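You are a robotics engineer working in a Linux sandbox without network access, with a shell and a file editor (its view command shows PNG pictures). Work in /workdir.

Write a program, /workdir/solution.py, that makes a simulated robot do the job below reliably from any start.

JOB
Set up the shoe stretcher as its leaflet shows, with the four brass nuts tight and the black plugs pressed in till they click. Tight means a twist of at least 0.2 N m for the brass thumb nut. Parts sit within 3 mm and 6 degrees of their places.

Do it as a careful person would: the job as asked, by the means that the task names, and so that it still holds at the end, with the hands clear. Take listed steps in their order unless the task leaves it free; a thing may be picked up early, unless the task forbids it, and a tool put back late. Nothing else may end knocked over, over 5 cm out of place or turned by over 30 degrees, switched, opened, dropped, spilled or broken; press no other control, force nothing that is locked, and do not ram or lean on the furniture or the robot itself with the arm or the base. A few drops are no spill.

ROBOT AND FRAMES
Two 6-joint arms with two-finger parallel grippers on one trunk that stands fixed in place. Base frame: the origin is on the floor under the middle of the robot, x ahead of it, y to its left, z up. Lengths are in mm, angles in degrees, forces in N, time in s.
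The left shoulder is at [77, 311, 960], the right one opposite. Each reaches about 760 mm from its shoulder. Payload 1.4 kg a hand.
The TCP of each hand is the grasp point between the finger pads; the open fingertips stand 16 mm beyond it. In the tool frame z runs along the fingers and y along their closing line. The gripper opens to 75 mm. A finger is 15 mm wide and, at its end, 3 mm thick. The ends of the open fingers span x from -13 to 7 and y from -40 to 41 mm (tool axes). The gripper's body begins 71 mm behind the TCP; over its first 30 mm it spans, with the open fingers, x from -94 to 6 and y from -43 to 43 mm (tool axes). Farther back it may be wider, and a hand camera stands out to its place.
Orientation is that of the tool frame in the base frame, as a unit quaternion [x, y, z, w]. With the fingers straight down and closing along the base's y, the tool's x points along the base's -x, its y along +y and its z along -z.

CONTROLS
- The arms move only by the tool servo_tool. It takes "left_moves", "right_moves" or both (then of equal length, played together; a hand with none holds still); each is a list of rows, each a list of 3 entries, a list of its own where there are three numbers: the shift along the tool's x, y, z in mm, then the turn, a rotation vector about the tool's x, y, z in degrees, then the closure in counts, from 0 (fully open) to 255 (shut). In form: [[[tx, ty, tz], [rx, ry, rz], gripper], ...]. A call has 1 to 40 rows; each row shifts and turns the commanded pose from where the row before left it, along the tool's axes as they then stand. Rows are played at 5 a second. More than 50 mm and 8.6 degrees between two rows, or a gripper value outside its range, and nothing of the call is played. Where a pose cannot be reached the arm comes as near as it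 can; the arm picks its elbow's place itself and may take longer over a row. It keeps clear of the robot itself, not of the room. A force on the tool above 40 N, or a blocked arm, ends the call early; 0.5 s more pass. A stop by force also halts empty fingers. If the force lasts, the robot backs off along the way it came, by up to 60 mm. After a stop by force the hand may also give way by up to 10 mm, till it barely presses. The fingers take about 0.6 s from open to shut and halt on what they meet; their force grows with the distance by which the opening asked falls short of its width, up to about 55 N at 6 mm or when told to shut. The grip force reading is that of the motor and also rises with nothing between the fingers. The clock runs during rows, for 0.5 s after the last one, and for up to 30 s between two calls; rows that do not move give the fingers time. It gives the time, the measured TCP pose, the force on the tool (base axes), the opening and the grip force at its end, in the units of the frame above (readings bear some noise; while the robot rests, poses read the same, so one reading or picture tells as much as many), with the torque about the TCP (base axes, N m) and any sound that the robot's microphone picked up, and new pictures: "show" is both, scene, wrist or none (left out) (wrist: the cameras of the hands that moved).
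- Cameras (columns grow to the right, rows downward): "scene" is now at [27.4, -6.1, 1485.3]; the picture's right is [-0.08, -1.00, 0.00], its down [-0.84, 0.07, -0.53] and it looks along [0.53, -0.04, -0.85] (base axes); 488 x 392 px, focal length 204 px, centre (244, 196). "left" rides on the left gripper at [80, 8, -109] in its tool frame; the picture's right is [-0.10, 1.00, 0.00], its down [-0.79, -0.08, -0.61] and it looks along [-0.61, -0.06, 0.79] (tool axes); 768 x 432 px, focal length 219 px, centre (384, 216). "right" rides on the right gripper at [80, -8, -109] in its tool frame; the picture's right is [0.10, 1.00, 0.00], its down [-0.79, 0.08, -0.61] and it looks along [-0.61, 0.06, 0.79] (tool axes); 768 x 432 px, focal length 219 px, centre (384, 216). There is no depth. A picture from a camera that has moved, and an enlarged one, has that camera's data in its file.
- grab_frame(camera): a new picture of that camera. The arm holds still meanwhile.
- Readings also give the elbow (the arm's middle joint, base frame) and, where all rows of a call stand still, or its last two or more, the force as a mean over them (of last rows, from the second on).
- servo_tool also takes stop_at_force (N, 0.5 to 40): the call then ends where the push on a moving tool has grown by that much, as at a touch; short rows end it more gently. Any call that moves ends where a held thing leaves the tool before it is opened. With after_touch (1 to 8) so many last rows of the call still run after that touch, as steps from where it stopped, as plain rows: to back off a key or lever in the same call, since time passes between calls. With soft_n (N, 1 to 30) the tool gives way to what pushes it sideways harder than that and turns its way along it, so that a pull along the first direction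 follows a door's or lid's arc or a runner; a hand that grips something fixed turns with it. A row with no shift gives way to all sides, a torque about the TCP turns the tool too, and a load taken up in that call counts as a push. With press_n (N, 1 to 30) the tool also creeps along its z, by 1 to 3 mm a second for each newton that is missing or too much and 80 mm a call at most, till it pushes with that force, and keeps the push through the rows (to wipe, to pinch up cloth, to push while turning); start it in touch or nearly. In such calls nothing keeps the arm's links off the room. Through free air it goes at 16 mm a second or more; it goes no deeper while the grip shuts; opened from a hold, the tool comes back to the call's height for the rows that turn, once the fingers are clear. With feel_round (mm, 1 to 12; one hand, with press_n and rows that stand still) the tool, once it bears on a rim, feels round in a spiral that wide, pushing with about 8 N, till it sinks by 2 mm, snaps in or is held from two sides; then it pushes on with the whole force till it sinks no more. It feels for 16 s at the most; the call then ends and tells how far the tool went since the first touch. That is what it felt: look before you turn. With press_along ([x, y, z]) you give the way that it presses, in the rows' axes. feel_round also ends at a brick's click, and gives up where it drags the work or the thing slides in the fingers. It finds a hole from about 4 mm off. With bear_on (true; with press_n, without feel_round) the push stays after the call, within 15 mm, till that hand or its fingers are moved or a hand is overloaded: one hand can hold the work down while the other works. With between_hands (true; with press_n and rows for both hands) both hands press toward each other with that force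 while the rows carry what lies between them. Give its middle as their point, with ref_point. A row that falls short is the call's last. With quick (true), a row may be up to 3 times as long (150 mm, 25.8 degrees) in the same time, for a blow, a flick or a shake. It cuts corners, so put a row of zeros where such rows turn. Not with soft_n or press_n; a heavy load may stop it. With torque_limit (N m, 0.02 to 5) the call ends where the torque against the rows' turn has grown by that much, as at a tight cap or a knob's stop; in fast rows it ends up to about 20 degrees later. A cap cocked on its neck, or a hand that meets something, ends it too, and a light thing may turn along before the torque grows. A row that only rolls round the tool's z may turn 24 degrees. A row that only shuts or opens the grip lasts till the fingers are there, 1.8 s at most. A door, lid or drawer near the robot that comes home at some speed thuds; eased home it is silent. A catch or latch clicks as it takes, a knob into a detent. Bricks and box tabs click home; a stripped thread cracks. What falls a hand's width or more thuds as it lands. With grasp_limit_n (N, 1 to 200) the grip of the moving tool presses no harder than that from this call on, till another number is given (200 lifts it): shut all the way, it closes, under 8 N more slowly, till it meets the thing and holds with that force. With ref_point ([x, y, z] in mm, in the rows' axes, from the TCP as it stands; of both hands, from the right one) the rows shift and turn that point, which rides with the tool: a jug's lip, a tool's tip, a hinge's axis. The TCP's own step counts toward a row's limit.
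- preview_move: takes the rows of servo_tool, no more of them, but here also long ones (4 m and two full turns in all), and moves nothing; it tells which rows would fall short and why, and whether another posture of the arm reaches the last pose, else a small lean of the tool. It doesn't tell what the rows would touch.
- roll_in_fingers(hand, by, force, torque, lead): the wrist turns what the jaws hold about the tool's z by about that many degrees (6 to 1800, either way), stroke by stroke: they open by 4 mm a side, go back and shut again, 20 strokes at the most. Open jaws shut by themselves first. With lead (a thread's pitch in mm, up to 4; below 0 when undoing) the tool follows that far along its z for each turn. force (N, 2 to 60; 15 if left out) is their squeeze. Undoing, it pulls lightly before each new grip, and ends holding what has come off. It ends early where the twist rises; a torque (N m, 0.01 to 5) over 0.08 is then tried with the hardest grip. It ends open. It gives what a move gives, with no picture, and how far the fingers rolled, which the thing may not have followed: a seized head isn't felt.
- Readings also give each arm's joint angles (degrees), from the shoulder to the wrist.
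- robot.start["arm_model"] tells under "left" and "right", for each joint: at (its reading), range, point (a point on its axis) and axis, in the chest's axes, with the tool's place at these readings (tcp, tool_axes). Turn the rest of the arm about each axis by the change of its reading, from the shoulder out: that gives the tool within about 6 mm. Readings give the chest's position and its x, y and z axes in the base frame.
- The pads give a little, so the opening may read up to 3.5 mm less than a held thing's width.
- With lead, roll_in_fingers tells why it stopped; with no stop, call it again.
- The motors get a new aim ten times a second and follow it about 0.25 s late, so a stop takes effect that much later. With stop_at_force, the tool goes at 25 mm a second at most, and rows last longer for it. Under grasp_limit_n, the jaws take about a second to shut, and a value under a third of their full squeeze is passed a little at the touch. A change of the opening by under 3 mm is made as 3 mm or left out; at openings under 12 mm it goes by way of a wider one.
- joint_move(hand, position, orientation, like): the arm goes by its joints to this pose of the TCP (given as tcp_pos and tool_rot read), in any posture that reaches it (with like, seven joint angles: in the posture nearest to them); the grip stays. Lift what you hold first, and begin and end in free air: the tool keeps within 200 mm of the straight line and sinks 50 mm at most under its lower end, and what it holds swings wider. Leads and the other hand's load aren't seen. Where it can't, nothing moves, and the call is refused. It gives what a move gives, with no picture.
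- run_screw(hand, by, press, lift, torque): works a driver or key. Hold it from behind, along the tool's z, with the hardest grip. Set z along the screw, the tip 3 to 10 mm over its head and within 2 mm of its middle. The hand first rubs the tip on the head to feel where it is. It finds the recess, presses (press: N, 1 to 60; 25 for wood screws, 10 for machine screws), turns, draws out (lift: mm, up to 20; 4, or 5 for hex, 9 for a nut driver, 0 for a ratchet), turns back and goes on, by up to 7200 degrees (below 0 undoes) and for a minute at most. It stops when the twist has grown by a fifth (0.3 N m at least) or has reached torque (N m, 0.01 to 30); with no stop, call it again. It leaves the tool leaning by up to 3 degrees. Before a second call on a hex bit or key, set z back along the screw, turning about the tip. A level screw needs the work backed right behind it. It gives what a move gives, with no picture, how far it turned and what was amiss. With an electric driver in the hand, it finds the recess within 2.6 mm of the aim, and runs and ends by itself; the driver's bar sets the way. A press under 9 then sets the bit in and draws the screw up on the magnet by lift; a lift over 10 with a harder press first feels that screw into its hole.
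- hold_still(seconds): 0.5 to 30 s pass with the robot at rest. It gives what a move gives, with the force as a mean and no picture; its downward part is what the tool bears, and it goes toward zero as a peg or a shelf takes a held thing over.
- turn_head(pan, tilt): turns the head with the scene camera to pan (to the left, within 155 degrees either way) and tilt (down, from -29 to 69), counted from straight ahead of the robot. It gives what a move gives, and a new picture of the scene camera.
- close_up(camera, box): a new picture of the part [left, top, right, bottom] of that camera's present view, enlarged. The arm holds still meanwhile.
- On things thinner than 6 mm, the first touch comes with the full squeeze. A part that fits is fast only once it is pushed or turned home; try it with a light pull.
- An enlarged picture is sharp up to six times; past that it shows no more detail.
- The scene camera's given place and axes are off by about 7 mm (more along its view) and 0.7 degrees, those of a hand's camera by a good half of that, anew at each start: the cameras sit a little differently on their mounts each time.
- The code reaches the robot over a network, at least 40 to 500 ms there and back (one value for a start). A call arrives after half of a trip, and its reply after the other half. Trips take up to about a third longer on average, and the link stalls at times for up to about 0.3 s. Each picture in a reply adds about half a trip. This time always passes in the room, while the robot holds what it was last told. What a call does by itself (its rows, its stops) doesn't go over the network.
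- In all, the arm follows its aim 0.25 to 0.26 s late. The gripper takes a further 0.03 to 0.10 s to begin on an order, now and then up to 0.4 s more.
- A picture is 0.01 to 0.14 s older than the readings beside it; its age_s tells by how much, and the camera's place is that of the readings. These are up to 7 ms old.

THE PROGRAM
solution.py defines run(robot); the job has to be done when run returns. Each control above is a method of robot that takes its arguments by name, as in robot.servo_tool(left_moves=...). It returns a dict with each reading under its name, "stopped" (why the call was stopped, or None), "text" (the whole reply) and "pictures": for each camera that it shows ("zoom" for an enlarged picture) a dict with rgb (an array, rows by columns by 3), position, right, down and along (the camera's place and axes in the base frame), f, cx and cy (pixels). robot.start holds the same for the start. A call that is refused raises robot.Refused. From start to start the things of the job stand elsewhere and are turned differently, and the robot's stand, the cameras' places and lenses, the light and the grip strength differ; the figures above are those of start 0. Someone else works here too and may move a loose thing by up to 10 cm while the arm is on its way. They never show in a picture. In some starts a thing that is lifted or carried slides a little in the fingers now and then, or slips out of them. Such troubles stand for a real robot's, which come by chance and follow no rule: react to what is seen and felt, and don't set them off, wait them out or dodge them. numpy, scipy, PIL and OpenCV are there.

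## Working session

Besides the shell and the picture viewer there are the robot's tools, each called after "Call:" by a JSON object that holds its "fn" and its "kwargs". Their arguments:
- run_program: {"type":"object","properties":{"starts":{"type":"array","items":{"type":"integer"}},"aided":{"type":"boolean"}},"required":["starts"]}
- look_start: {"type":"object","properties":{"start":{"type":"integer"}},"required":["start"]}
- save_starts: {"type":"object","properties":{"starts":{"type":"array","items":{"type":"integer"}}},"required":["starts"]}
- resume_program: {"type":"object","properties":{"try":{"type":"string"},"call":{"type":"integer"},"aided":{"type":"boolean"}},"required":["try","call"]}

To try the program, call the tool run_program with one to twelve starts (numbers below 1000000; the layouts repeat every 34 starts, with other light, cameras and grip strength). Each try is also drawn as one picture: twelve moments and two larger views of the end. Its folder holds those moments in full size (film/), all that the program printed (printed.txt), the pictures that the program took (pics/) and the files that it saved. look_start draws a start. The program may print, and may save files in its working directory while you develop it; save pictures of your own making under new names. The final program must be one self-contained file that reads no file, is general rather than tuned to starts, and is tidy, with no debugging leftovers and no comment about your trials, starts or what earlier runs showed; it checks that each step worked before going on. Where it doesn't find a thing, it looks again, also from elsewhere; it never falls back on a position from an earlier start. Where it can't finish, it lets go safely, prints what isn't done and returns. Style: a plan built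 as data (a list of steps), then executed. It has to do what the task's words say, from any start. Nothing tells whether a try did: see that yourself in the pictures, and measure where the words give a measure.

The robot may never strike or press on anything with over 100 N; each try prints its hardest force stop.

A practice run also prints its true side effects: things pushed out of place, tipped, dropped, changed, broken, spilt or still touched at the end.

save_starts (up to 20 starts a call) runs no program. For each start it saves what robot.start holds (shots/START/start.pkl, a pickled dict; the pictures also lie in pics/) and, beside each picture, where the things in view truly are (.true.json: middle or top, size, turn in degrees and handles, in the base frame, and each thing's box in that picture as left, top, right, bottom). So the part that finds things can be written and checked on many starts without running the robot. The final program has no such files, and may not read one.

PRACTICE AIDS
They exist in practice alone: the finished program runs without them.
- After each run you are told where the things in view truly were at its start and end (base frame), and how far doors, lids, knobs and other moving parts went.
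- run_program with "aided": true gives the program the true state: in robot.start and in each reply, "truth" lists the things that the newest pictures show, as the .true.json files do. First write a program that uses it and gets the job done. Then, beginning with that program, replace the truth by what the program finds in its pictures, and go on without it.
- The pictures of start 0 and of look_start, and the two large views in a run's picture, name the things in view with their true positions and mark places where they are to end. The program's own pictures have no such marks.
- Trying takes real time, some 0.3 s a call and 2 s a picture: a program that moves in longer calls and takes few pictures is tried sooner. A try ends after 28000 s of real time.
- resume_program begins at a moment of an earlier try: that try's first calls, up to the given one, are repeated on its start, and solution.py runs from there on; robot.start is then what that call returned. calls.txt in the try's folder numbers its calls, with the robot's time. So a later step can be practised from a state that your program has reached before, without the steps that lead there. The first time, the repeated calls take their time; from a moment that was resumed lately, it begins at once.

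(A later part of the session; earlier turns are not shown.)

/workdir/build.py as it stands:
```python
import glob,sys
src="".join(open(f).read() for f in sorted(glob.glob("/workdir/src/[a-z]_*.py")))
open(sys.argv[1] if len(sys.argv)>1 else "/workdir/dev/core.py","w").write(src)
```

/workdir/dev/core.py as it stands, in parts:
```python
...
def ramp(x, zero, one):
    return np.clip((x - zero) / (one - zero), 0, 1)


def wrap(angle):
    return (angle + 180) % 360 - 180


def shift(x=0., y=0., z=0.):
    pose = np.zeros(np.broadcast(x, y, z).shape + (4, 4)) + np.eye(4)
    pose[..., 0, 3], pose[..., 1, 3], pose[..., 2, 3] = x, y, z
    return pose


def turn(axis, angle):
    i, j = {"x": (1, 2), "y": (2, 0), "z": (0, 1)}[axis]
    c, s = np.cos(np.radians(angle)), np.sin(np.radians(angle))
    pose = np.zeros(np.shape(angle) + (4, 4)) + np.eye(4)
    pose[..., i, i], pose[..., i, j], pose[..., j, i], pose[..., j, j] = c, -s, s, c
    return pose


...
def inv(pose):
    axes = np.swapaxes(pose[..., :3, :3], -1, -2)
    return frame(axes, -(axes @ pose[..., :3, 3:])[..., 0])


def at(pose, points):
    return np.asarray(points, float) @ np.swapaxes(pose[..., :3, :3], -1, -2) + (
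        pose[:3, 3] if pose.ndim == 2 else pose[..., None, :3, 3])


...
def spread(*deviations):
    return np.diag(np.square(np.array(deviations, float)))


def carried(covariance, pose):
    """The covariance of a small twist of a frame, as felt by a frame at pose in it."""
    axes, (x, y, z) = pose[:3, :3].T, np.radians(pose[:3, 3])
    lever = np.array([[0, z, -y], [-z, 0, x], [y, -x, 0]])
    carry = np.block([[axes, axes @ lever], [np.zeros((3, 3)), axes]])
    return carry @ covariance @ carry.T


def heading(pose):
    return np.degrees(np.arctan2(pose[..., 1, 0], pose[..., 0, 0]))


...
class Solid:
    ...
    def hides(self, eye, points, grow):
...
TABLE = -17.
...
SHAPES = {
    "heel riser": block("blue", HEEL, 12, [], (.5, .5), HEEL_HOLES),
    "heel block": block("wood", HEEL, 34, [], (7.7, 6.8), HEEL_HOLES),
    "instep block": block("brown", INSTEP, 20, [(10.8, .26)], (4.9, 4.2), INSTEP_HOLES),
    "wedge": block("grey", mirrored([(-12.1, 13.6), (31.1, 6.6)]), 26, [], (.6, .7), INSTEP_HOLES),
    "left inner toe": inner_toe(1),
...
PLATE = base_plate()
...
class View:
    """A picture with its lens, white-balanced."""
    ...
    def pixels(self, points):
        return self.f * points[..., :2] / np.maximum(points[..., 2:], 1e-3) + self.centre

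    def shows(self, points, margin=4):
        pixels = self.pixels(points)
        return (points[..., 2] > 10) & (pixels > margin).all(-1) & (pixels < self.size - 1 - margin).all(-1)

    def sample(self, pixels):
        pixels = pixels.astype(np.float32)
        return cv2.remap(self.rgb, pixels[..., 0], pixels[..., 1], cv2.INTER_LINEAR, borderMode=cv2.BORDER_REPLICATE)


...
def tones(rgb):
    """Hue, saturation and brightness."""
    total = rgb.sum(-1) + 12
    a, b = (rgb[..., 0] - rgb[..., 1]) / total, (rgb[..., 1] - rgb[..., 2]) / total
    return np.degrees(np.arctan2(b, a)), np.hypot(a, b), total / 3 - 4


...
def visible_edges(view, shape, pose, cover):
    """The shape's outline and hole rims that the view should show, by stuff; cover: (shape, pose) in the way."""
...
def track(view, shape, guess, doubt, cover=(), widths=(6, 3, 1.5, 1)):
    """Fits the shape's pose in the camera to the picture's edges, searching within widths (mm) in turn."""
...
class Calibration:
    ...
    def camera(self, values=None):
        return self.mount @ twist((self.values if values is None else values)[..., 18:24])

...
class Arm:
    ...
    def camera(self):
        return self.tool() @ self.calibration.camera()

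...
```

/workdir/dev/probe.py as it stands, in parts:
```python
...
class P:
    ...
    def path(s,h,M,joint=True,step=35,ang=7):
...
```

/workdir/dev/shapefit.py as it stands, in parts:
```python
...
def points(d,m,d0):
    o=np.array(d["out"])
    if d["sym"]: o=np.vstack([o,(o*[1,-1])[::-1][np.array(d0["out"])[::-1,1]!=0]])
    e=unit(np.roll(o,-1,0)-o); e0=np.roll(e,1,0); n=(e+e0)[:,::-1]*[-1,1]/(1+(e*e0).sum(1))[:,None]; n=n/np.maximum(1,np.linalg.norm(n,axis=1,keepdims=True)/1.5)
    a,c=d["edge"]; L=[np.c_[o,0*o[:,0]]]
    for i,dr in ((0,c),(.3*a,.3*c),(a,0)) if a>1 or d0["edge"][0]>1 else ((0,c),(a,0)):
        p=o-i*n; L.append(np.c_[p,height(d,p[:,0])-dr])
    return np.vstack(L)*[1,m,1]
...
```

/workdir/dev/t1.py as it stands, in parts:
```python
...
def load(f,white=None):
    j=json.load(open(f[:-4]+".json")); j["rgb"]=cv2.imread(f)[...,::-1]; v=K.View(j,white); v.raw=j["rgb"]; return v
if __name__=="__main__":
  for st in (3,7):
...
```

```bash
cd /workdir
python3 - <<'E'
import re,glob,pickle
T={}
import json
for st in range(20):
    T[st]=[(t["name"],t["centre"],t["yaw"]) for t in json.load(open(f"shots/{st}/pics/000_scene.true.json"))["things"]]
pickle.dump(T,open("dev/truth.pkl","wb"))
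E
cat > src/e_search.py <<'E'


# ---------------------------------------------------------------- finding the parts

RESTING = {kind: shift(-shape.centre[0], -shape.centre[1]) for kind, shape in SHAPES.items()}
RESTING["plug"] = shift(z=9) @ turn("y", -90) @ shift(z=-4)
STOCK = {kind: 1 if "toe" in kind else 4 if kind in ("plug", "nut") else 2 for kind in SHAPES}
CELL = 2.


def resting(kind, x, y, yaw, floor=TABLE):
    """The pose of a loose part with its middle at x, y; a plug lies with its stem along yaw."""
    return shift(x, y, floor) @ turn("z", yaw) @ RESTING[kind]


def spot(kind, pose):
    """The x, y and yaw of a loose part."""
    flat = pose @ inv(RESTING[kind])
    return flat[0, 3], flat[1, 3], heading(flat)


def disc(radius):
    n = 2 * int(round(radius / CELL)) + 1
    return cv2.getStructuringElement(cv2.MORPH_ELLIPSE, (n, n))


def polygon(shape, corners):
    mask = np.zeros(shape, np.uint8)
    hull = cv2.convexHull(np.round(16 * corners[:, 1::-1]).astype(np.int32))
    return cv2.fillConvexPoly(mask, hull, 1, shift=4)


class Plan:
    """A view redrawn on a level plane of the world; rows run along x and columns along y."""

    def __init__(self, view, camera, low, high, z, cover=()):
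        self.low, self.z, self.eye = np.array(low, float), z, camera[:3, 3]
        x, y = np.meshgrid(*(np.arange(a, b, CELL) for a, b in zip(low, high)), indexing="ij")
        self.points = np.stack([x, y, z + 0 * x], -1)
        seen = at(inv(camera), self.points.reshape(-1, 3)).reshape(self.points.shape)
        self.rgb, self.valid = view.sample(view.pixels(seen)), view.shows(seen, 1)
        for shape, pose in cover:
            for solid in shape.solids:
                self.valid[self.valid] = ~solid.hides(inv(pose)[:3, 3], at(inv(pose), seen[self.valid]), 1.)
        self.light = np.where(self.valid, np.log(self.rgb.min(-1) + 8), 0).astype(np.float32)
        ground = cv2.morphologyEx(cv2.medianBlur(self.light, 3), cv2.MORPH_CLOSE, np.ones((31, 31), np.uint8))
        self.ground = cv2.blur(cv2.morphologyEx(ground, cv2.MORPH_OPEN, np.ones((21, 21), np.uint8)), (9, 9))
        self.colourless = ramp(tones(self.rgb)[1], .11, .05)

    def cells(self, points):
        """Where world points appear in the plan."""
        ray = points - self.eye
        return (self.eye[:2] + ray[..., :2] * (self.z - self.eye[2]) / np.minimum(ray[..., 2:], -1) - self.low) / CELL

    def likeness(self, stuff):
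        if stuff == "black":
            return ramp(np.log(self.rgb.max(-1) + 8) - self.ground, -.5, -1.) * self.colourless
        if stuff == "grey":
            return ramp(np.abs(self.light - self.ground), .06, .2) * self.colourless
        return likeness(stuff, self.rgb)

    def pits(self):
        light = np.log(self.rgb.sum(-1) + 24)
        return ramp(cv2.morphologyEx(light, cv2.MORPH_BLACKHAT, disc(8)), .25, .8) * self.valid


def suggest(view, camera, kind, low, high, floor, cover):
    """Rough poses with their middles between low and high where the view looks like this kind of part."""
    shape = SHAPES[kind]
    stuff, reach = shape.solids[0].stuff, shape.radius + 30
    top = floor + (9 if kind == "plug" else shape.points[:, 2].max())
    plan = Plan(view, camera, np.subtract(low, reach), np.add(high, reach), top, cover)
    like, pits = plan.likeness(stuff) * plan.valid, plan.pits().astype(np.float32)
    like = np.where(plan.valid, like, .3).astype(np.float32)
    if stuff == "grey":
        seeds = cv2.dilate(np.uint8((pits > .5) & (cv2.blur(plan.colourless, (11, 11)) > .8)), disc(18))
    else:
        seeds = cv2.morphologyEx(np.uint8(like > .5), cv2.MORPH_OPEN, disc(4))
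        if stuff == "black":
            seeds &= 1 - cv2.dilate(cv2.erode(seeds, disc(22)), disc(26))
        seeds = cv2.dilate(seeds, disc(6))
    half, found = int(reach / CELL), []
    seeds[:half], seeds[-half:], seeds[:, :half], seeds[:, -half:] = 0, 0, 0, 0
    for rows, columns in ndimage.find_objects(ndimage.label(seeds)[0]):
        around = slice(rows.start - half, rows.stop + half), slice(columns.start - half, columns.stop + half)
        middle = plan.points[rows, columns].mean((0, 1))
        yaws = np.arange(0, 360, 360 if kind == "nut" else 5 if "toe" in kind else 10)
        scores = []
        for yaw in yaws:
            pose = resting(kind, *middle[:2], yaw, floor)
            origin, size = plan.cells(middle) - half, (2 * half + 1,) * 2
            pieces = [polygon(size, plan.cells(at(pose, solid.points)) - origin) for solid in shape.solids]
            body = np.max(pieces, 0)
            holes = sum((polygon(size, plan.cells(at(pose, rim[0] - rim[2])) - origin) for rim in shape.rims), 0 * body)
            ring = cv2.dilate(body, disc(6)) - cv2.dilate(body, disc(2))
            weights = (body > holes) / body.sum() - .7 * ring / ring.sum()
            score = cv2.matchTemplate(like[around], weights.astype(np.float32), cv2.TM_CCORR)
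            if shape.rims:
                weights = holes / holes.sum() - 3 * (body > cv2.dilate(holes, disc(2))) / body.sum()
                score += (.9 if stuff == "grey" else .3) * cv2.matchTemplate(pits[around], weights.astype(np.float32), cv2.TM_CCORR)
            scores.append(score * seeds[rows, columns])
        scores = np.array(scores)
        peaks = scores == ndimage.maximum_filter(scores, (7, 9, 9), mode=("wrap", "nearest", "nearest"))
        peaks = np.argwhere(peaks & (scores > max(.5, scores.max() - .3)))
        for k, i, j in sorted(peaks, key=lambda peak: -scores[tuple(peak)])[:8]:
            found.append((scores[k, i, j], resting(kind, *plan.points[rows, columns][i, j, :2], yaws[k], floor)))
    return found


def settle(view, camera, kind, pose, cover, loose=4., floor=TABLE):
    """Fits a resting part to the view; gives its pose in the world and the fit."""
    doubt = carried(spread(loose, loose, 1, .5, .5, 0.01 if kind == "nut" else 2 * loose), RESTING[kind])
    fit = track(view, SHAPES[kind], inv(camera) @ pose, doubt, cover, [w for w in (9, 5, 3) if w < 1.5 * loose] + [1.5, 1])
    return resting(kind, *spot(kind, camera @ fit.pose), floor), fit


class Part:
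    def __init__(self, kind, pose, merit=1.):
        self.kind, self.shape, self.pose, self.merit = kind, SHAPES[kind], pose, merit
        self.floor, self.fitted = TABLE, False

    def middle(self):
        return at(self.pose, self.shape.centre)

    def overlaps(self, other):
        return any((solid.planes @ np.append(at(inv(a.pose), b.middle()), 1)).max() < 5
                   for a, b in ((self, other), (other, self)) for solid in a.shape.solids)


def find_parts(view, camera, kinds, low, high, cover=(), floor=TABLE):
    """The parts of these kinds that the view shows, the surest first."""
    found = []
    for kind in kinds:
        for score, pose in suggest(view, camera, kind, low, high, floor, cover):
            pose, fit = settle(view, camera, kind, pose, cover, floor=floor)
            rims = fit.holes if SHAPES[kind].rims else fit.share
            found.append(Part(kind, pose, fit.share + .5 * rims + .5 * min(score, 1)))
            found[-1].debug = (score, fit.share, fit.holes)
    kept = []
    for part in sorted(found, key=lambda part: -part.merit):
        if not any(part.overlaps(other) for other in kept):
            kept.append(part)
    return kept


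def find_plate(view, height=757.):
    """The pose of the base plate in the head's camera, or None."""
    plan = Plan(view, view.given, (150, -500), (850, 500), height)
    red = cv2.morphologyEx(np.uint8(plan.valid * plan.likeness("red") > .5), cv2.MORPH_OPEN, disc(10))
    labels, count = ndimage.label(red)
    if not count:
        return None
    cells = plan.points[labels == np.bincount(labels.ravel())[1:].argmax() + 1][:, :2]
    (x, y), _, angle = cv2.minAreaRect(cells.astype(np.float32))
    guess = inv(view.given) @ shift(x, y, height) @ turn("z", (angle + 45) % 90 - 45)
    fit = track(view, PLATE, guess, spread(15, 15, 15, .7, .7, 3), (), (14, 9, 6, 3, 1.5, 1))
    return fit.pose if fit.share > .5 else None
E
python3 build.py; cat > dev/t3.py <<'E'
import sys; sys.path.insert(0,"/workdir/dev")
from core import *
import pickle,glob,time
np.set_printoptions(precision=2,suppress=True,linewidth=200)
T=pickle.load(open("/workdir/dev/truth.pkl","rb"))
NAME={"spreader wedge":"wedge","pressure plug":"plug","brass thumb nut":"nut"}
def survey(st): return View(pickle.load(open(glob.glob(f"/workdir/runs/02[567]_start{st}/survey.pkl")[0],"rb")))
if __name__=="__main__":
  for st in map(int,sys.argv[1:]):
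    t=time.time(); v=survey(st); P=find_plate(v); cam=inv(P); PL=v.given@P; PL=shift(*PL[:2,3],757)@turn("z",heading(PL))
    parts=find_parts(v,cam,SHAPES,(-260,-520),(300,520)); out=f"{st} {time.time()-t:.0f}s plate {PL[:2,3].round()} "
    good=[];bad=[]
    for k in SHAPES:
        ps=[p for p in parts if p.kind==k]; good+=ps[:STOCK[k]]; bad+=ps[STOCK[k]:]
        if len(ps)<STOCK[k]: out+=f" MISSING {k}"
    E=[]
    for n,c,yaw in T[st]:
        k=NAME.get(n,n.replace(" half","")); ps=[p for p in good if p.kind==k]
        d=[at(PL,p.middle())[:2]-c[:2] for p in ps]
        if not d or min(map(np.linalg.norm,d))>30: out+=f" LOST {k}{c[:2]}"; continue
        i=np.argmin(list(map(np.linalg.norm,d))); dy=wrap(spot(k,ps[i].pose)[2]+heading(PL)-yaw-90); E.append(d[i])
        if k not in("nut","plug") and abs(dy)>4: out+=f" YAW {k} {dy:.0f}"
    E=np.array(E); out+=f" off {E.mean(0).round(1)} max {np.abs(E-E.mean(0)).max():.1f}"
    print(out); print("    worst",[(p.kind,round(float(p.merit),2),np.array(p.debug)) for p in sorted(good,key=lambda p:p.merit)[:3]]); print("    false",[(p.kind,round(float(p.merit),2),p.middle()[:2].round()) for p in sorted(bad,key=lambda p:-p.merit)[:2]])
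    im=np.uint8(np.clip(v.rgb[...,::-1],0,255)).copy()
    for ps,col in ((good,(0,255,0)),(bad,(0,0,255))):
        for p in ps:
            M=P@p.pose
            for u in v.pixels(at(M,visible_edges(v,p.shape,M,())[1])).round().astype(int): im[u[1]:u[1]+2,u[0]:u[0]+2]=col
    cv2.imwrite(f"/workdir/v/det{st}.jpg",im)
E
python3 dev/t3.py 1 9 7 3
```

```text
1 15s plate [520.  14.]  off [ -4.  -15.9] max 2.0
    worst [('nut', 1.47, array([0.67, 0.63, 1.  ])), ('nut', 1.5, array([0.69, 0.65, 1.  ])), ('nut', 1.52, array([0.7 , 0.67, 1.  ]))]
    false [('plug', 1.11, array([-96., 478.])), ('wedge', 0.85, array([-124.,  349.]))]
9 17s plate [533. -28.]  off [10.1 -7.8] max 6.5
    worst [('plug', 1.46, array([0.79, 0.71, 0.  ])), ('nut', 1.51, array([0.74, 0.64, 1.  ])), ('nut', 1.52, array([0.73, 0.66, 1.  ]))]
    false [('plug', 1.12, array([-100.,  472.])), ('plug', 0.94, array([-247., -221.]))]
7 17s plate [383. -12.]  MISSING nut LOST nut[189.0, 151.0] off [8.8 8.1] max 2.1
    worst [('nut', 1.46, array([0.68, 0.63, 1.  ])), ('heel block', 1.5, array([0.74, 0.63, 1.  ])), ('nut', 1.56, array([0.67, 0.73, 1.  ]))]
    false [('plug', 1.1, array([-104.,  478.])), ('wedge', 0.93, array([285., -10.]))]
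3 17s plate [384. -12.]  MISSING nut off [10.3  8.5] max 1.9
    worst [('wedge', 1.38, array([0.88, 0.54, 0.82])), ('heel riser', 1.4, array([0.77, 0.65, 0.72])), ('nut', 1.53, array([0.72, 0.67, 1.  ]))]
    false [('plug', 1.13, array([-104.,  477.])), ('wedge', 0.93, array([292., 140.]))]
```

```bash
cd /workdir && ls && wc -l src/* dev/*.py
```

```text
build.py
dev
mont.py
pics
runs
shots
solution.py
src
start0
v
   150 src/a_geometry.py
   109 src/b_shapes.py
   140 src/c_vision.py
   293 src/d_arm.py
   157 src/e_search.py
    33 dev/calfit.py
   849 dev/core.py
    32 dev/crops.py
    29 dev/data.py
    12 dev/handrect.py
    25 dev/hull.py
    44 dev/kin.py
    77 dev/lab.py
    16 dev/lagfit.py
    16 dev/ortho.py
    72 dev/platefit.py
    10 dev/plot.py
    54 dev/probe.py
    11 dev/reach.py
    99 dev/shapefit.py
    19 dev/t1.py
    41 dev/t2.py
    30 dev/t3.py
    89 dev/vis.py
  2407 total
```

```bash
cd /workdir && cat src/a_geometry.py src/b_shapes.py
```

```text
import cv2
import numpy as np
from scipy import ndimage
from scipy.spatial import ConvexHull
from scipy.spatial.transform import Rotation

# ---------------------------------------------------------------- geometry
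# Poses are 4 x 4 matrices (or stacks of them); mm and degrees throughout.


def unit(v):
    return v / np.maximum(np.linalg.norm(v, axis=-1, keepdims=True), 1e-12)


def ramp(x, zero, one):
    return np.clip((x - zero) / (one - zero), 0, 1)


def wrap(angle):
    return (angle + 180) % 360 - 180


def shift(x=0., y=0., z=0.):
    pose = np.zeros(np.broadcast(x, y, z).shape + (4, 4)) + np.eye(4)
    pose[..., 0, 3], pose[..., 1, 3], pose[..., 2, 3] = x, y, z
    return pose


def turn(axis, angle):
    i, j = {"x": (1, 2), "y": (2, 0), "z": (0, 1)}[axis]
    c, s = np.cos(np.radians(angle)), np.sin(np.radians(angle))
    pose = np.zeros(np.shape(angle) + (4, 4)) + np.eye(4)
    pose[..., i, i], pose[..., i, j], pose[..., j, i], pose[..., j, j] = c, -s, s, c
    return pose


def frame(axes, origin):
    pose = np.zeros(np.shape(axes)[:-2] + (4, 4)) + np.eye(4)
    pose[..., :3, :3], pose[..., :3, 3] = axes, origin
    return pose


def inv(pose):
    axes = np.swapaxes(pose[..., :3, :3], -1, -2)
    return frame(axes, -(axes @ pose[..., :3, 3:])[..., 0])


def at(pose, points):
    return np.asarray(points, float) @ np.swapaxes(pose[..., :3, :3], -1, -2) + (
        pose[:3, 3] if pose.ndim == 2 else pose[..., None, :3, 3])


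def twist(six):
    """The pose with this shift and rotation vector."""
    six = np.asarray(six, float)
    axes = Rotation.from_rotvec(six[..., 3:].reshape(-1, 3), degrees=True).as_matrix()
    return frame(axes.reshape(six.shape[:-1] + (3, 3)), six[..., :3])


def untwist(pose):
    vector = Rotation.from_matrix(pose[..., :3, :3].reshape(-1, 3, 3)).as_rotvec(degrees=True)
    return np.concatenate([pose[..., :3, 3], vector.reshape(pose.shape[:-2] + (3,))], -1)


def spread(*deviations):
    return np.diag(np.square(np.array(deviations, float)))


def carried(covariance, pose):
    """The covariance of a small twist of a frame, as felt by a frame at pose in it."""
    axes, (x, y, z) = pose[:3, :3].T, np.radians(pose[:3, 3])
    lever = np.array([[0, z, -y], [-z, 0, x], [y, -x, 0]])
    carry = np.block([[axes, axes @ lever], [np.zeros((3, 3)), axes]])
    return carry @ covariance @ carry.T


def heading(pose):
    return np.degrees(np.arctan2(pose[..., 1, 0], pose[..., 0, 0]))


def lean(pose):
    return np.degrees(np.arccos(np.clip(pose[..., 2, 2], -1, 1)))


def circle(radius, z, x=0., y=0., n=24):
    a = np.arange(n) * 2 * np.pi / n
    return np.c_[x + radius * np.cos(a), y + radius * np.sin(a), np.full(n, float(z))]


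def lathe(profile, x=0., y=0., n=24):
    return np.vstack([circle(radius, z, x, y, n) for radius, z in profile])


def box(xs, ys, zs):
    return np.array([(x, y, z) for x in xs for y in ys for z in zs], float)


class Solid:
    """A convex piece, with points sampled along its edges."""

    def __init__(self, points, stuff=None, step=2.):
        hull = ConvexHull(points)
        self.stuff, self.points = stuff, hull.points[hull.vertices]
        self.planes = hull.equations[np.unique(hull.equations.round(4), axis=0, return_index=True)[1]]
        self.centre = (self.points.min(0) + self.points.max(0)) / 2
        self.radius = np.linalg.norm(self.points - self.centre, axis=1).max()
        face, k = np.nonzero(hull.neighbors > np.arange(len(hull.neighbors))[:, None])
        one, two = hull.equations[face, :3], hull.equations[hull.neighbors[face, k], :3]
        a, b = (hull.points[hull.simplices[face, (k + i) % 3]] for i in (1, 2))
        length = np.linalg.norm(b - a, axis=1)
        count = np.ceil(length / step).astype(int) * ((one * two).sum(1) < 1 - 1e-7)
        edge = np.repeat(np.arange(len(a)), count)
        part = (np.arange(len(edge)) - np.repeat(np.cumsum(count) - count, count) + .5) / count[edge]
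        self.samples = a[edge] + part[:, None] * (b - a)[edge]
        self.along, self.length = unit(b - a)[edge], length[edge] / count[edge]
        self.one, self.two = one[edge], two[edge]

    def outline(self, eye):
        """Points, directions, outward directions and lengths of the outline as seen from eye."""
        ray = eye - self.samples
        k = ((self.one * ray).sum(1) > 0) != ((self.two * ray).sum(1) > 0)
        return self.samples[k], self.along[k], (self.one + self.two)[k], self.length[k]

    def hides(self, eye, points, grow):
        ray = points - eye
        t = np.clip(((self.centre - eye) * ray).sum(1) / (ray * ray).sum(1), 0, 1)
        near = np.linalg.norm(eye + t[:, None] * ray - self.centre, axis=1) < self.radius + grow
        if near.any():
            rate = ray[near] @ self.planes[:, :3].T
            rate[np.abs(rate) < 1e-9] = 1e-9
            t = (grow - self.planes[:, :3] @ eye - self.planes[:, 3]) / rate
            near[near] = np.where(rate < 0, t, 0).max(1) < np.minimum(np.where(rate > 0, t, 1).min(1), 1)
        return near


class Shape:
    """Convex pieces and the mouths of holes (x, y, radius) in a top face of height top(x)."""

    def __init__(self, solids, holes=(), top=None):
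        self.solids, self.holes = solids, np.array(holes, float).reshape(-1, 3)
        self.points = np.vstack([solid.points for solid in solids])
        self.centre = (self.points.min(0) + self.points.max(0)) / 2
        self.radius = np.linalg.norm(self.points - self.centre, axis=1).max()
        self.top, self.rims = top, []
        for x, y, radius in holes:
            rim, out = circle(radius, 0, x, y, 16), circle(1, 0, n=16)
            rim[:, 2] = top(rim[:, 0])
            out[:, 2] = top(rim[:, 0] + out[:, 0]) - rim[:, 2]
            along = unit(np.roll(rim, -1, 0) - np.roll(rim, 1, 0))
            self.rims.append((rim, along, out, np.full(16, radius * np.pi / 8)))


# ---------------------------------------------------------------- the kit
# The world frame is the base plate's: origin in the middle of its top, x away from the robot.
# A wooden or metal part has its origin at the foot of its rear hole and x toward its toe.

TABLE = -17.
PIN_HOLE, PLUG_HOLE = 4.45, 3.35
STRETCHER = 66.
HEEL_POST, INSTEP_POST, POST_TOP = -108., -8., 62.
DOWEL_TOP, PIN_TOP = 38.6, 16.6
INNER_PIN, OUTER_PIN = (-3., 39.), (-3., 95.)


def block(stuff, outline, height, slopes, rounding, holes, side=1):
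    """A prism whose top falls off from given x on and whose upper edge is rounded."""
    def top(x):
        return height - sum(slope * np.maximum(0, x - start) for start, slope in slopes) + 0 * x

    rim = np.array(outline, float)
    ahead = unit(np.roll(rim, -1, 0) - rim)
    behind = np.roll(ahead, 1, 0)
    out = (ahead + behind)[:, ::-1] * (-1, 1) / (1 + (ahead * behind).sum(1))[:, None]
    out /= np.maximum(1, np.linalg.norm(out, axis=1, keepdims=True) / 1.5)
    layers = [np.c_[rim, 0 * rim[:, 0]]]
    for inset, drop in ((0, 1), (.3, .3), (1, 0)) if rounding[0] > 1 else ((0, 1), (1, 0)):
        ring = rim - inset * rounding[0] * out
        layers.append(np.c_[ring, top(ring[:, 0]) - drop * rounding[1]])
    return Shape([Solid(np.vstack(layers) * (1, side, 1), stuff)], [(x, side * y, r) for x, y, r in holes], top)


def mirrored(half):
    return half + [(x, -y) for x, y in half[::-1] if y]


def outer_toe(side):
    outline = [(-17.3, 2), (-14.2, 11.8), (.1, 14.2), (21, 17.5), (35.5, 18.8), (50.2, 18.4), (66.5, 16),
               (78.2, 12.9), (89.9, 8.7), (100.5, 3.7), (110.8, -2.3), (123.1, -12), (129.4, -22),
               (128.6, -26.8), (101.2, -27.4), (74.4, -26.8), (59.8, -25.3), (47.1, -23.3), (19.4, -18.4),
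               (-.8, -13.8), (-13.3, -7.6)]
    holes = [(0, 0, PIN_HOLE), (95, -11, PIN_HOLE), (59.3, 0, PLUG_HOLE)]
    return block("wood", outline, 26, [(70, .08), (104, .12)], (4.6, 3.1), holes, side)


def inner_toe(side):
    outline = [(-17.2, 1), (-14.5, 6.8), (-1.1, 12.1), (19.1, 17), (46.2, 21.3), (62.7, 23.6), (75.9, 24.2),
               (100, 24.5), (123.1, 24), (135.2, 22.7), (136.2, 7.7), (128.2, -3), (117, -9.4), (106, -13.7),
               (92.6, -15.9), (79.8, -17), (69, -17.2), (54.5, -17.3), (37.8, -16.5), (9.3, -12.9), (-14.6, -9)]
    holes = [(0, 0, PIN_HOLE), (101, 5, PIN_HOLE), (67.2, .7, PLUG_HOLE)]
    return block("wood", outline, 26, [(76, .09), (92, .1)], (3.7, 2.8), holes, side)


HEEL = mirrored([(-26.1, 0), (-25.1, 9.6), (-22.3, 17), (-17.1, 22.8), (-9.4, 26.3), (0, 28.2), (11, 29),
                 (28.6, 28.9), (42.7, 28.3), (45.5, 16), (46, 0)])
INSTEP = mirrored([(-18.3, 0), (-17.6, 11.6), (-14.3, 20.9), (-9, 27.1), (-1.4, 29), (12, 28.8), (21.8, 28),
                   (35.7, 25.2), (42.4, 18.3), (45.6, 8.4), (46, 0)])
HEEL_HOLES = [(0, 0, PIN_HOLE), (24, 0, PIN_HOLE)]
INSTEP_HOLES = [(0, 0, PIN_HOLE), (22, 0, PIN_HOLE)]

SHAPES = {
    "heel riser": block("blue", HEEL, 12, [], (.5, .5), HEEL_HOLES),
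    "heel block": block("wood", HEEL, 34, [], (7.7, 6.8), HEEL_HOLES),
    "instep block": block("brown", INSTEP, 20, [(10.8, .26)], (4.9, 4.2), INSTEP_HOLES),
    "wedge": block("grey", mirrored([(-12.1, 13.6), (31.1, 6.6)]), 26, [], (.6, .7), INSTEP_HOLES),
    "left inner toe": inner_toe(1),
    "right inner toe": inner_toe(-1),
    "left outer toe": outer_toe(1),
    "right outer toe": outer_toe(-1),
    # The plug's origin is under its head, the nut's in its lower face.
    "plug": Shape([Solid(lathe([(9, 0), (9, 7.5), (7.6, 10.3), (4.5, 12)]), "black", 1.5),
                   Solid(lathe([(3, 0), (3, -9.2), (2.2, -10)], n=12), "black", 1.5)]),
    "nut": Shape([Solid(lathe([(13.2, 0), (13.2, 14)]), "brass")], [(0, 0, 4.2)], lambda x: 14 + 0 * x),
}

PINS = [(x, side * y, top) for side in (1, -1) for x, y, top in (
    (HEEL_POST, STRETCHER, POST_TOP), (HEEL_POST + 24, STRETCHER, DOWEL_TOP),
    (INSTEP_POST, STRETCHER, POST_TOP), (INSTEP_POST + 22, STRETCHER, DOWEL_TOP),
    (*INNER_PIN, PIN_TOP), (98, 44, PIN_TOP), (*OUTER_PIN, PIN_TOP), (92, 84, PIN_TOP))]


def base_plate():
    slab = [lathe([(15, TABLE), (15, -.7), (14.3, 0)], x, y, 16) for x in (-135, 135) for y in (-110, 110)]
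    tips = [lathe([(4, top - 15)] * (top == POST_TOP) + [(3.9, top - 1.55), (3.1, top)], x, y, 16)
            for x, y, top in PINS]
    return Shape([Solid(np.vstack(slab), "red", 4)] + [Solid(tip, "steel") for tip in tips])


PLATE = base_plate()
SHAFTS = Shape([Solid(lathe([(4, 0), (4, top)], x, y, 8)) for x, y, top in PINS])


def finger(side, gap):
    """The tip, the root and the rear wing of a finger, from sections (z, x from, x to, inside, outside)."""
    pieces = ([(16, -2.8, 5, .5, 2.2), (14.8, -4.9, 6, .1, 2.8), (4, -14.4, 6, 0, 5.3), (-13, -29.8, 5.9, .8, 7.9)],
              [(-13, -29.8, 5.9, .8, 7.9), (-33, -49, 6, 1.8, 16), (-55, -70, 6, 3, 24), (-66, -70, 6, 3, 24)],
              [(-42, -66, -50, 2, 19), (-52, -94, -50, 3, 24), (-66, -94, -50, 3, 24)])
    return [np.vstack([box((a, b), side * (gap / 2 + np.array([inside, outside])), (z,))
                       for z, a, b, inside, outside in piece]) for piece in pieces]


PALM = box((-94, 6.5), (-42, 42), (-56, -86))


def hand_shape(gap):
    return Shape([Solid(piece) for side in (1, -1) for piece in finger(side, gap)] + [Solid(PALM)])


def fingers_shape(gap):
    return Shape([Solid(piece, "black") for side in (1, -1) for piece in finger(side, gap)[:2]])
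```

```bash
cd /workdir && cat src/c_vision.py
```

```text
# ---------------------------------------------------------------- vision


class View:
    """A picture with its lens, white-balanced."""

    def __init__(self, picture, white=None):
        raw = np.asarray(picture["rgb"])
        self.f, self.centre = picture["f"], np.array([picture["cx"], picture["cy"]]) - .5
        self.size = np.array(raw.shape[1::-1])
        self.white = white_of(raw) if white is None else white
        self.rgb = cv2.GaussianBlur(raw.astype(np.float32), (0, 0), .7) / np.float32(self.white)
        u, _, v = np.linalg.svd(np.array([picture["right"], picture["down"], picture["along"]]).T)
        self.given = frame(u @ v, picture["position"])

    def pixels(self, points):
        return self.f * points[..., :2] / np.maximum(points[..., 2:], 1e-3) + self.centre

    def shows(self, points, margin=4):
        pixels = self.pixels(points)
        return (points[..., 2] > 10) & (pixels > margin).all(-1) & (pixels < self.size - 1 - margin).all(-1)

    def sample(self, pixels):
        pixels = pixels.astype(np.float32)
        return cv2.remap(self.rgb, pixels[..., 0], pixels[..., 1], cv2.INTER_LINEAR, borderMode=cv2.BORDER_REPLICATE)


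def white_of(rgb):
    colours = cv2.blur(rgb, (3, 3))[::3, ::3].reshape(-1, 3).astype(float)
    colours = colours[colours.max(1) < 250]
    colours = colours[colours.min(1) >= np.percentile(colours.min(1), 85)]
    return np.median(colours / colours.mean(1, keepdims=True), 0)


def tones(rgb):
    """Hue, saturation and brightness."""
    total = rgb.sum(-1) + 12
    a, b = (rgb[..., 0] - rgb[..., 1]) / total, (rgb[..., 1] - rgb[..., 2]) / total
    return np.degrees(np.arctan2(b, a)), np.hypot(a, b), total / 3 - 4


HUES = {"red": (-45, -25, 12, 22, .04, .11), "wood": (24, 36, 62, 70, .04, .10),
        "brown": (4, 12, 34, 46, .03, .08), "brass": (45, 60, 95, 110, .15, .25),
        "blue": (-165, -150, -105, -90, .06, .16)}


def likeness(stuff, rgb):
    hue, saturation, brightness = tones(rgb)
    if stuff in HUES:
        a, b, c, d, pale, full = HUES[stuff]
        return np.minimum(ramp(hue, a, b), ramp(hue, d, c)) * ramp(saturation, pale, full)
    if stuff == "steel":
        return ramp(saturation, .17, .06)
    return -1.6 * np.log(brightness + 8)


def find_edges(view, stuff, pixels, normals, reach):
    """How far along its normal each point has an edge with stuff on the inner side, and how clearly."""
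    w = 3
    steps = np.arange(-reach - w, reach + w + 1.)
    rgb = view.sample(pixels[:, None] + steps[:, None] * normals[:, None])
    change = np.linalg.norm(rgb[:, w + 1:1 - w] - rgb[:, w - 1:-w - 1], axis=-1)
    if stuff == "grey":
        clear = ramp(change / (rgb[:, w:-w].mean(-1) + 30), 0, .3)
    else:
        sums = np.cumsum(np.pad(likeness(stuff, rgb), ((0, 0), (1, 0))), 1)
        k = np.arange(w, len(steps) - w)
        clear = np.minimum((sums[:, k] - sums[:, k - w] - sums[:, k + w + 1] + sums[:, k + 1]) / w, 1)
    steps, rows = steps[w:-w], np.arange(len(pixels))
    k = (clear * (1 - .4 * (steps / reach) ** 2)).argmax(1)
    strength = ramp(clear[rows, k], .2, .6)
    k = np.clip((change * (np.abs(steps - steps[k][:, None]) <= 1)).argmax(1), 1, len(steps) - 2)
    a, b, c = change[rows, k - 1], change[rows, k], change[rows, k + 1]
    return steps[k] + np.clip(.5 * (a - c) / np.minimum(a - 2 * b + c, -1e-3), -.6, .6), strength


def visible_edges(view, shape, pose, cover):
    """The shape's outline and hole rims that the view should show, by stuff; cover: (shape, pose) in the way."""
    eye = inv(pose)[:3, 3]
    groups = [(solid.stuff, solid.outline(eye)) for solid in shape.solids]
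    groups += [("hole", rim) for rim in shape.rims if unit(eye - rim[0][0])[2] > .25]
    stuffs = np.concatenate([np.full(len(group[0]), stuff, "U5") for stuff, group in groups])
    owner = np.concatenate([np.full(len(group[0]), i) for i, (_, group) in enumerate(groups)])
    points, along, out, length = (np.concatenate(column) for column in zip(*(group for _, group in groups)))
    keep = view.shows(at(pose, points))
    keep &= (stuffs != "steel") | (out[:, 2] > -.5)
    for i, solid in enumerate(shape.solids if len(shape.solids) > 1 else ()):
        test = keep & (owner != i)
        keep[test] = ~solid.hides(eye, points[test], .4)
        if solid.stuff == "black":
            keep[test & keep] = ~solid.hides(eye, eye + 2 * (points[test & keep] - eye), .4)
    for other, other_pose in cover:
        into = inv(other_pose) @ pose
        for solid in other.solids:
            keep[keep] = ~solid.hides(at(into, eye), at(into, points[keep]), 1.)
    return stuffs[keep], points[keep], along[keep], out[keep], length[keep]


class Fit:
    """A pose of a shape in a camera: what the picture tells of it, and how much of the outline bears it out."""

    def __init__(self, pose, told=np.zeros((6, 6)), share=0., length=0., holes=0.):
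        self.pose, self.told, self.share, self.length, self.holes = pose, told, share, length, holes


def track(view, shape, guess, doubt, cover=(), widths=(6, 3, 1.5, 1)):
    """Fits the shape's pose in the camera to the picture's edges, searching within widths (mm) in turn."""
    pose, prior, fit = guess, np.linalg.inv(doubt), Fit(guess)
    for width in widths:
        stuffs, points, along, out, length = visible_edges(view, shape, pose, cover)
        if len(points) < 6:
            return Fit(pose)
        seen = at(pose, points)
        normals = np.cross(seen, along @ pose[:3, :3].T)
        normals = unit(normals[:, :2] * np.sign((normals * (out @ pose[:3, :3].T)).sum(1))[:, None])
        pixels, scale = view.pixels(seen), view.f / seen[:, 2]
        strength = np.zeros(len(points))
        for stuff in np.unique(stuffs):
            k = stuffs == stuff
            reach = min(width, 4 if stuff == "hole" else 8 if stuff == "steel" else width) * np.median(scale[k])
            offset, strength[k] = find_edges(view, stuff, pixels[k], normals[k], int(np.clip(reach, 2, 60)))
            pixels[k] += offset[:, None] * normals[k]
        strength *= (stuffs != "steel") | (width <= 8)
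        length = length * np.linalg.norm(np.cross(unit(seen), along @ pose[:3, :3].T), axis=1)
        noise = np.hypot(.35, scale * max(.2, width / 5))
        weight = strength * length / np.where(stuffs == "red", 12, np.where(np.isin(stuffs, ("hole", "steel")), 3, 6))
        for _ in range(4):
            seen = at(pose, points)
            miss = ((pixels - view.pixels(seen)) * normals).sum(1)
            pull = np.c_[normals, -(normals * seen[:, :2]).sum(1) / seen[:, 2]] * view.f / seen[:, 2:] @ pose[:3, :3]
            slope = np.c_[pull, np.radians(np.cross(points, pull))]
            trust = weight / noise ** 2 / (1 + (miss / noise / 2) ** 2) ** 2
            told = slope.T @ (trust[:, None] * slope)
            pose = pose @ twist(np.linalg.solve(told + prior, slope.T @ (trust * miss) - prior @ untwist(inv(guess) @ pose)))
        agree = length * (strength > .3) * (np.abs(miss) < .6 + .5 * scale)
        rims = np.isin(stuffs, ("hole", "steel"))
        fit = Fit(pose, told, agree.sum() / length.sum(), agree.sum(), agree[rims].sum() / max(length[rims].sum(), 1))
    return fit
```

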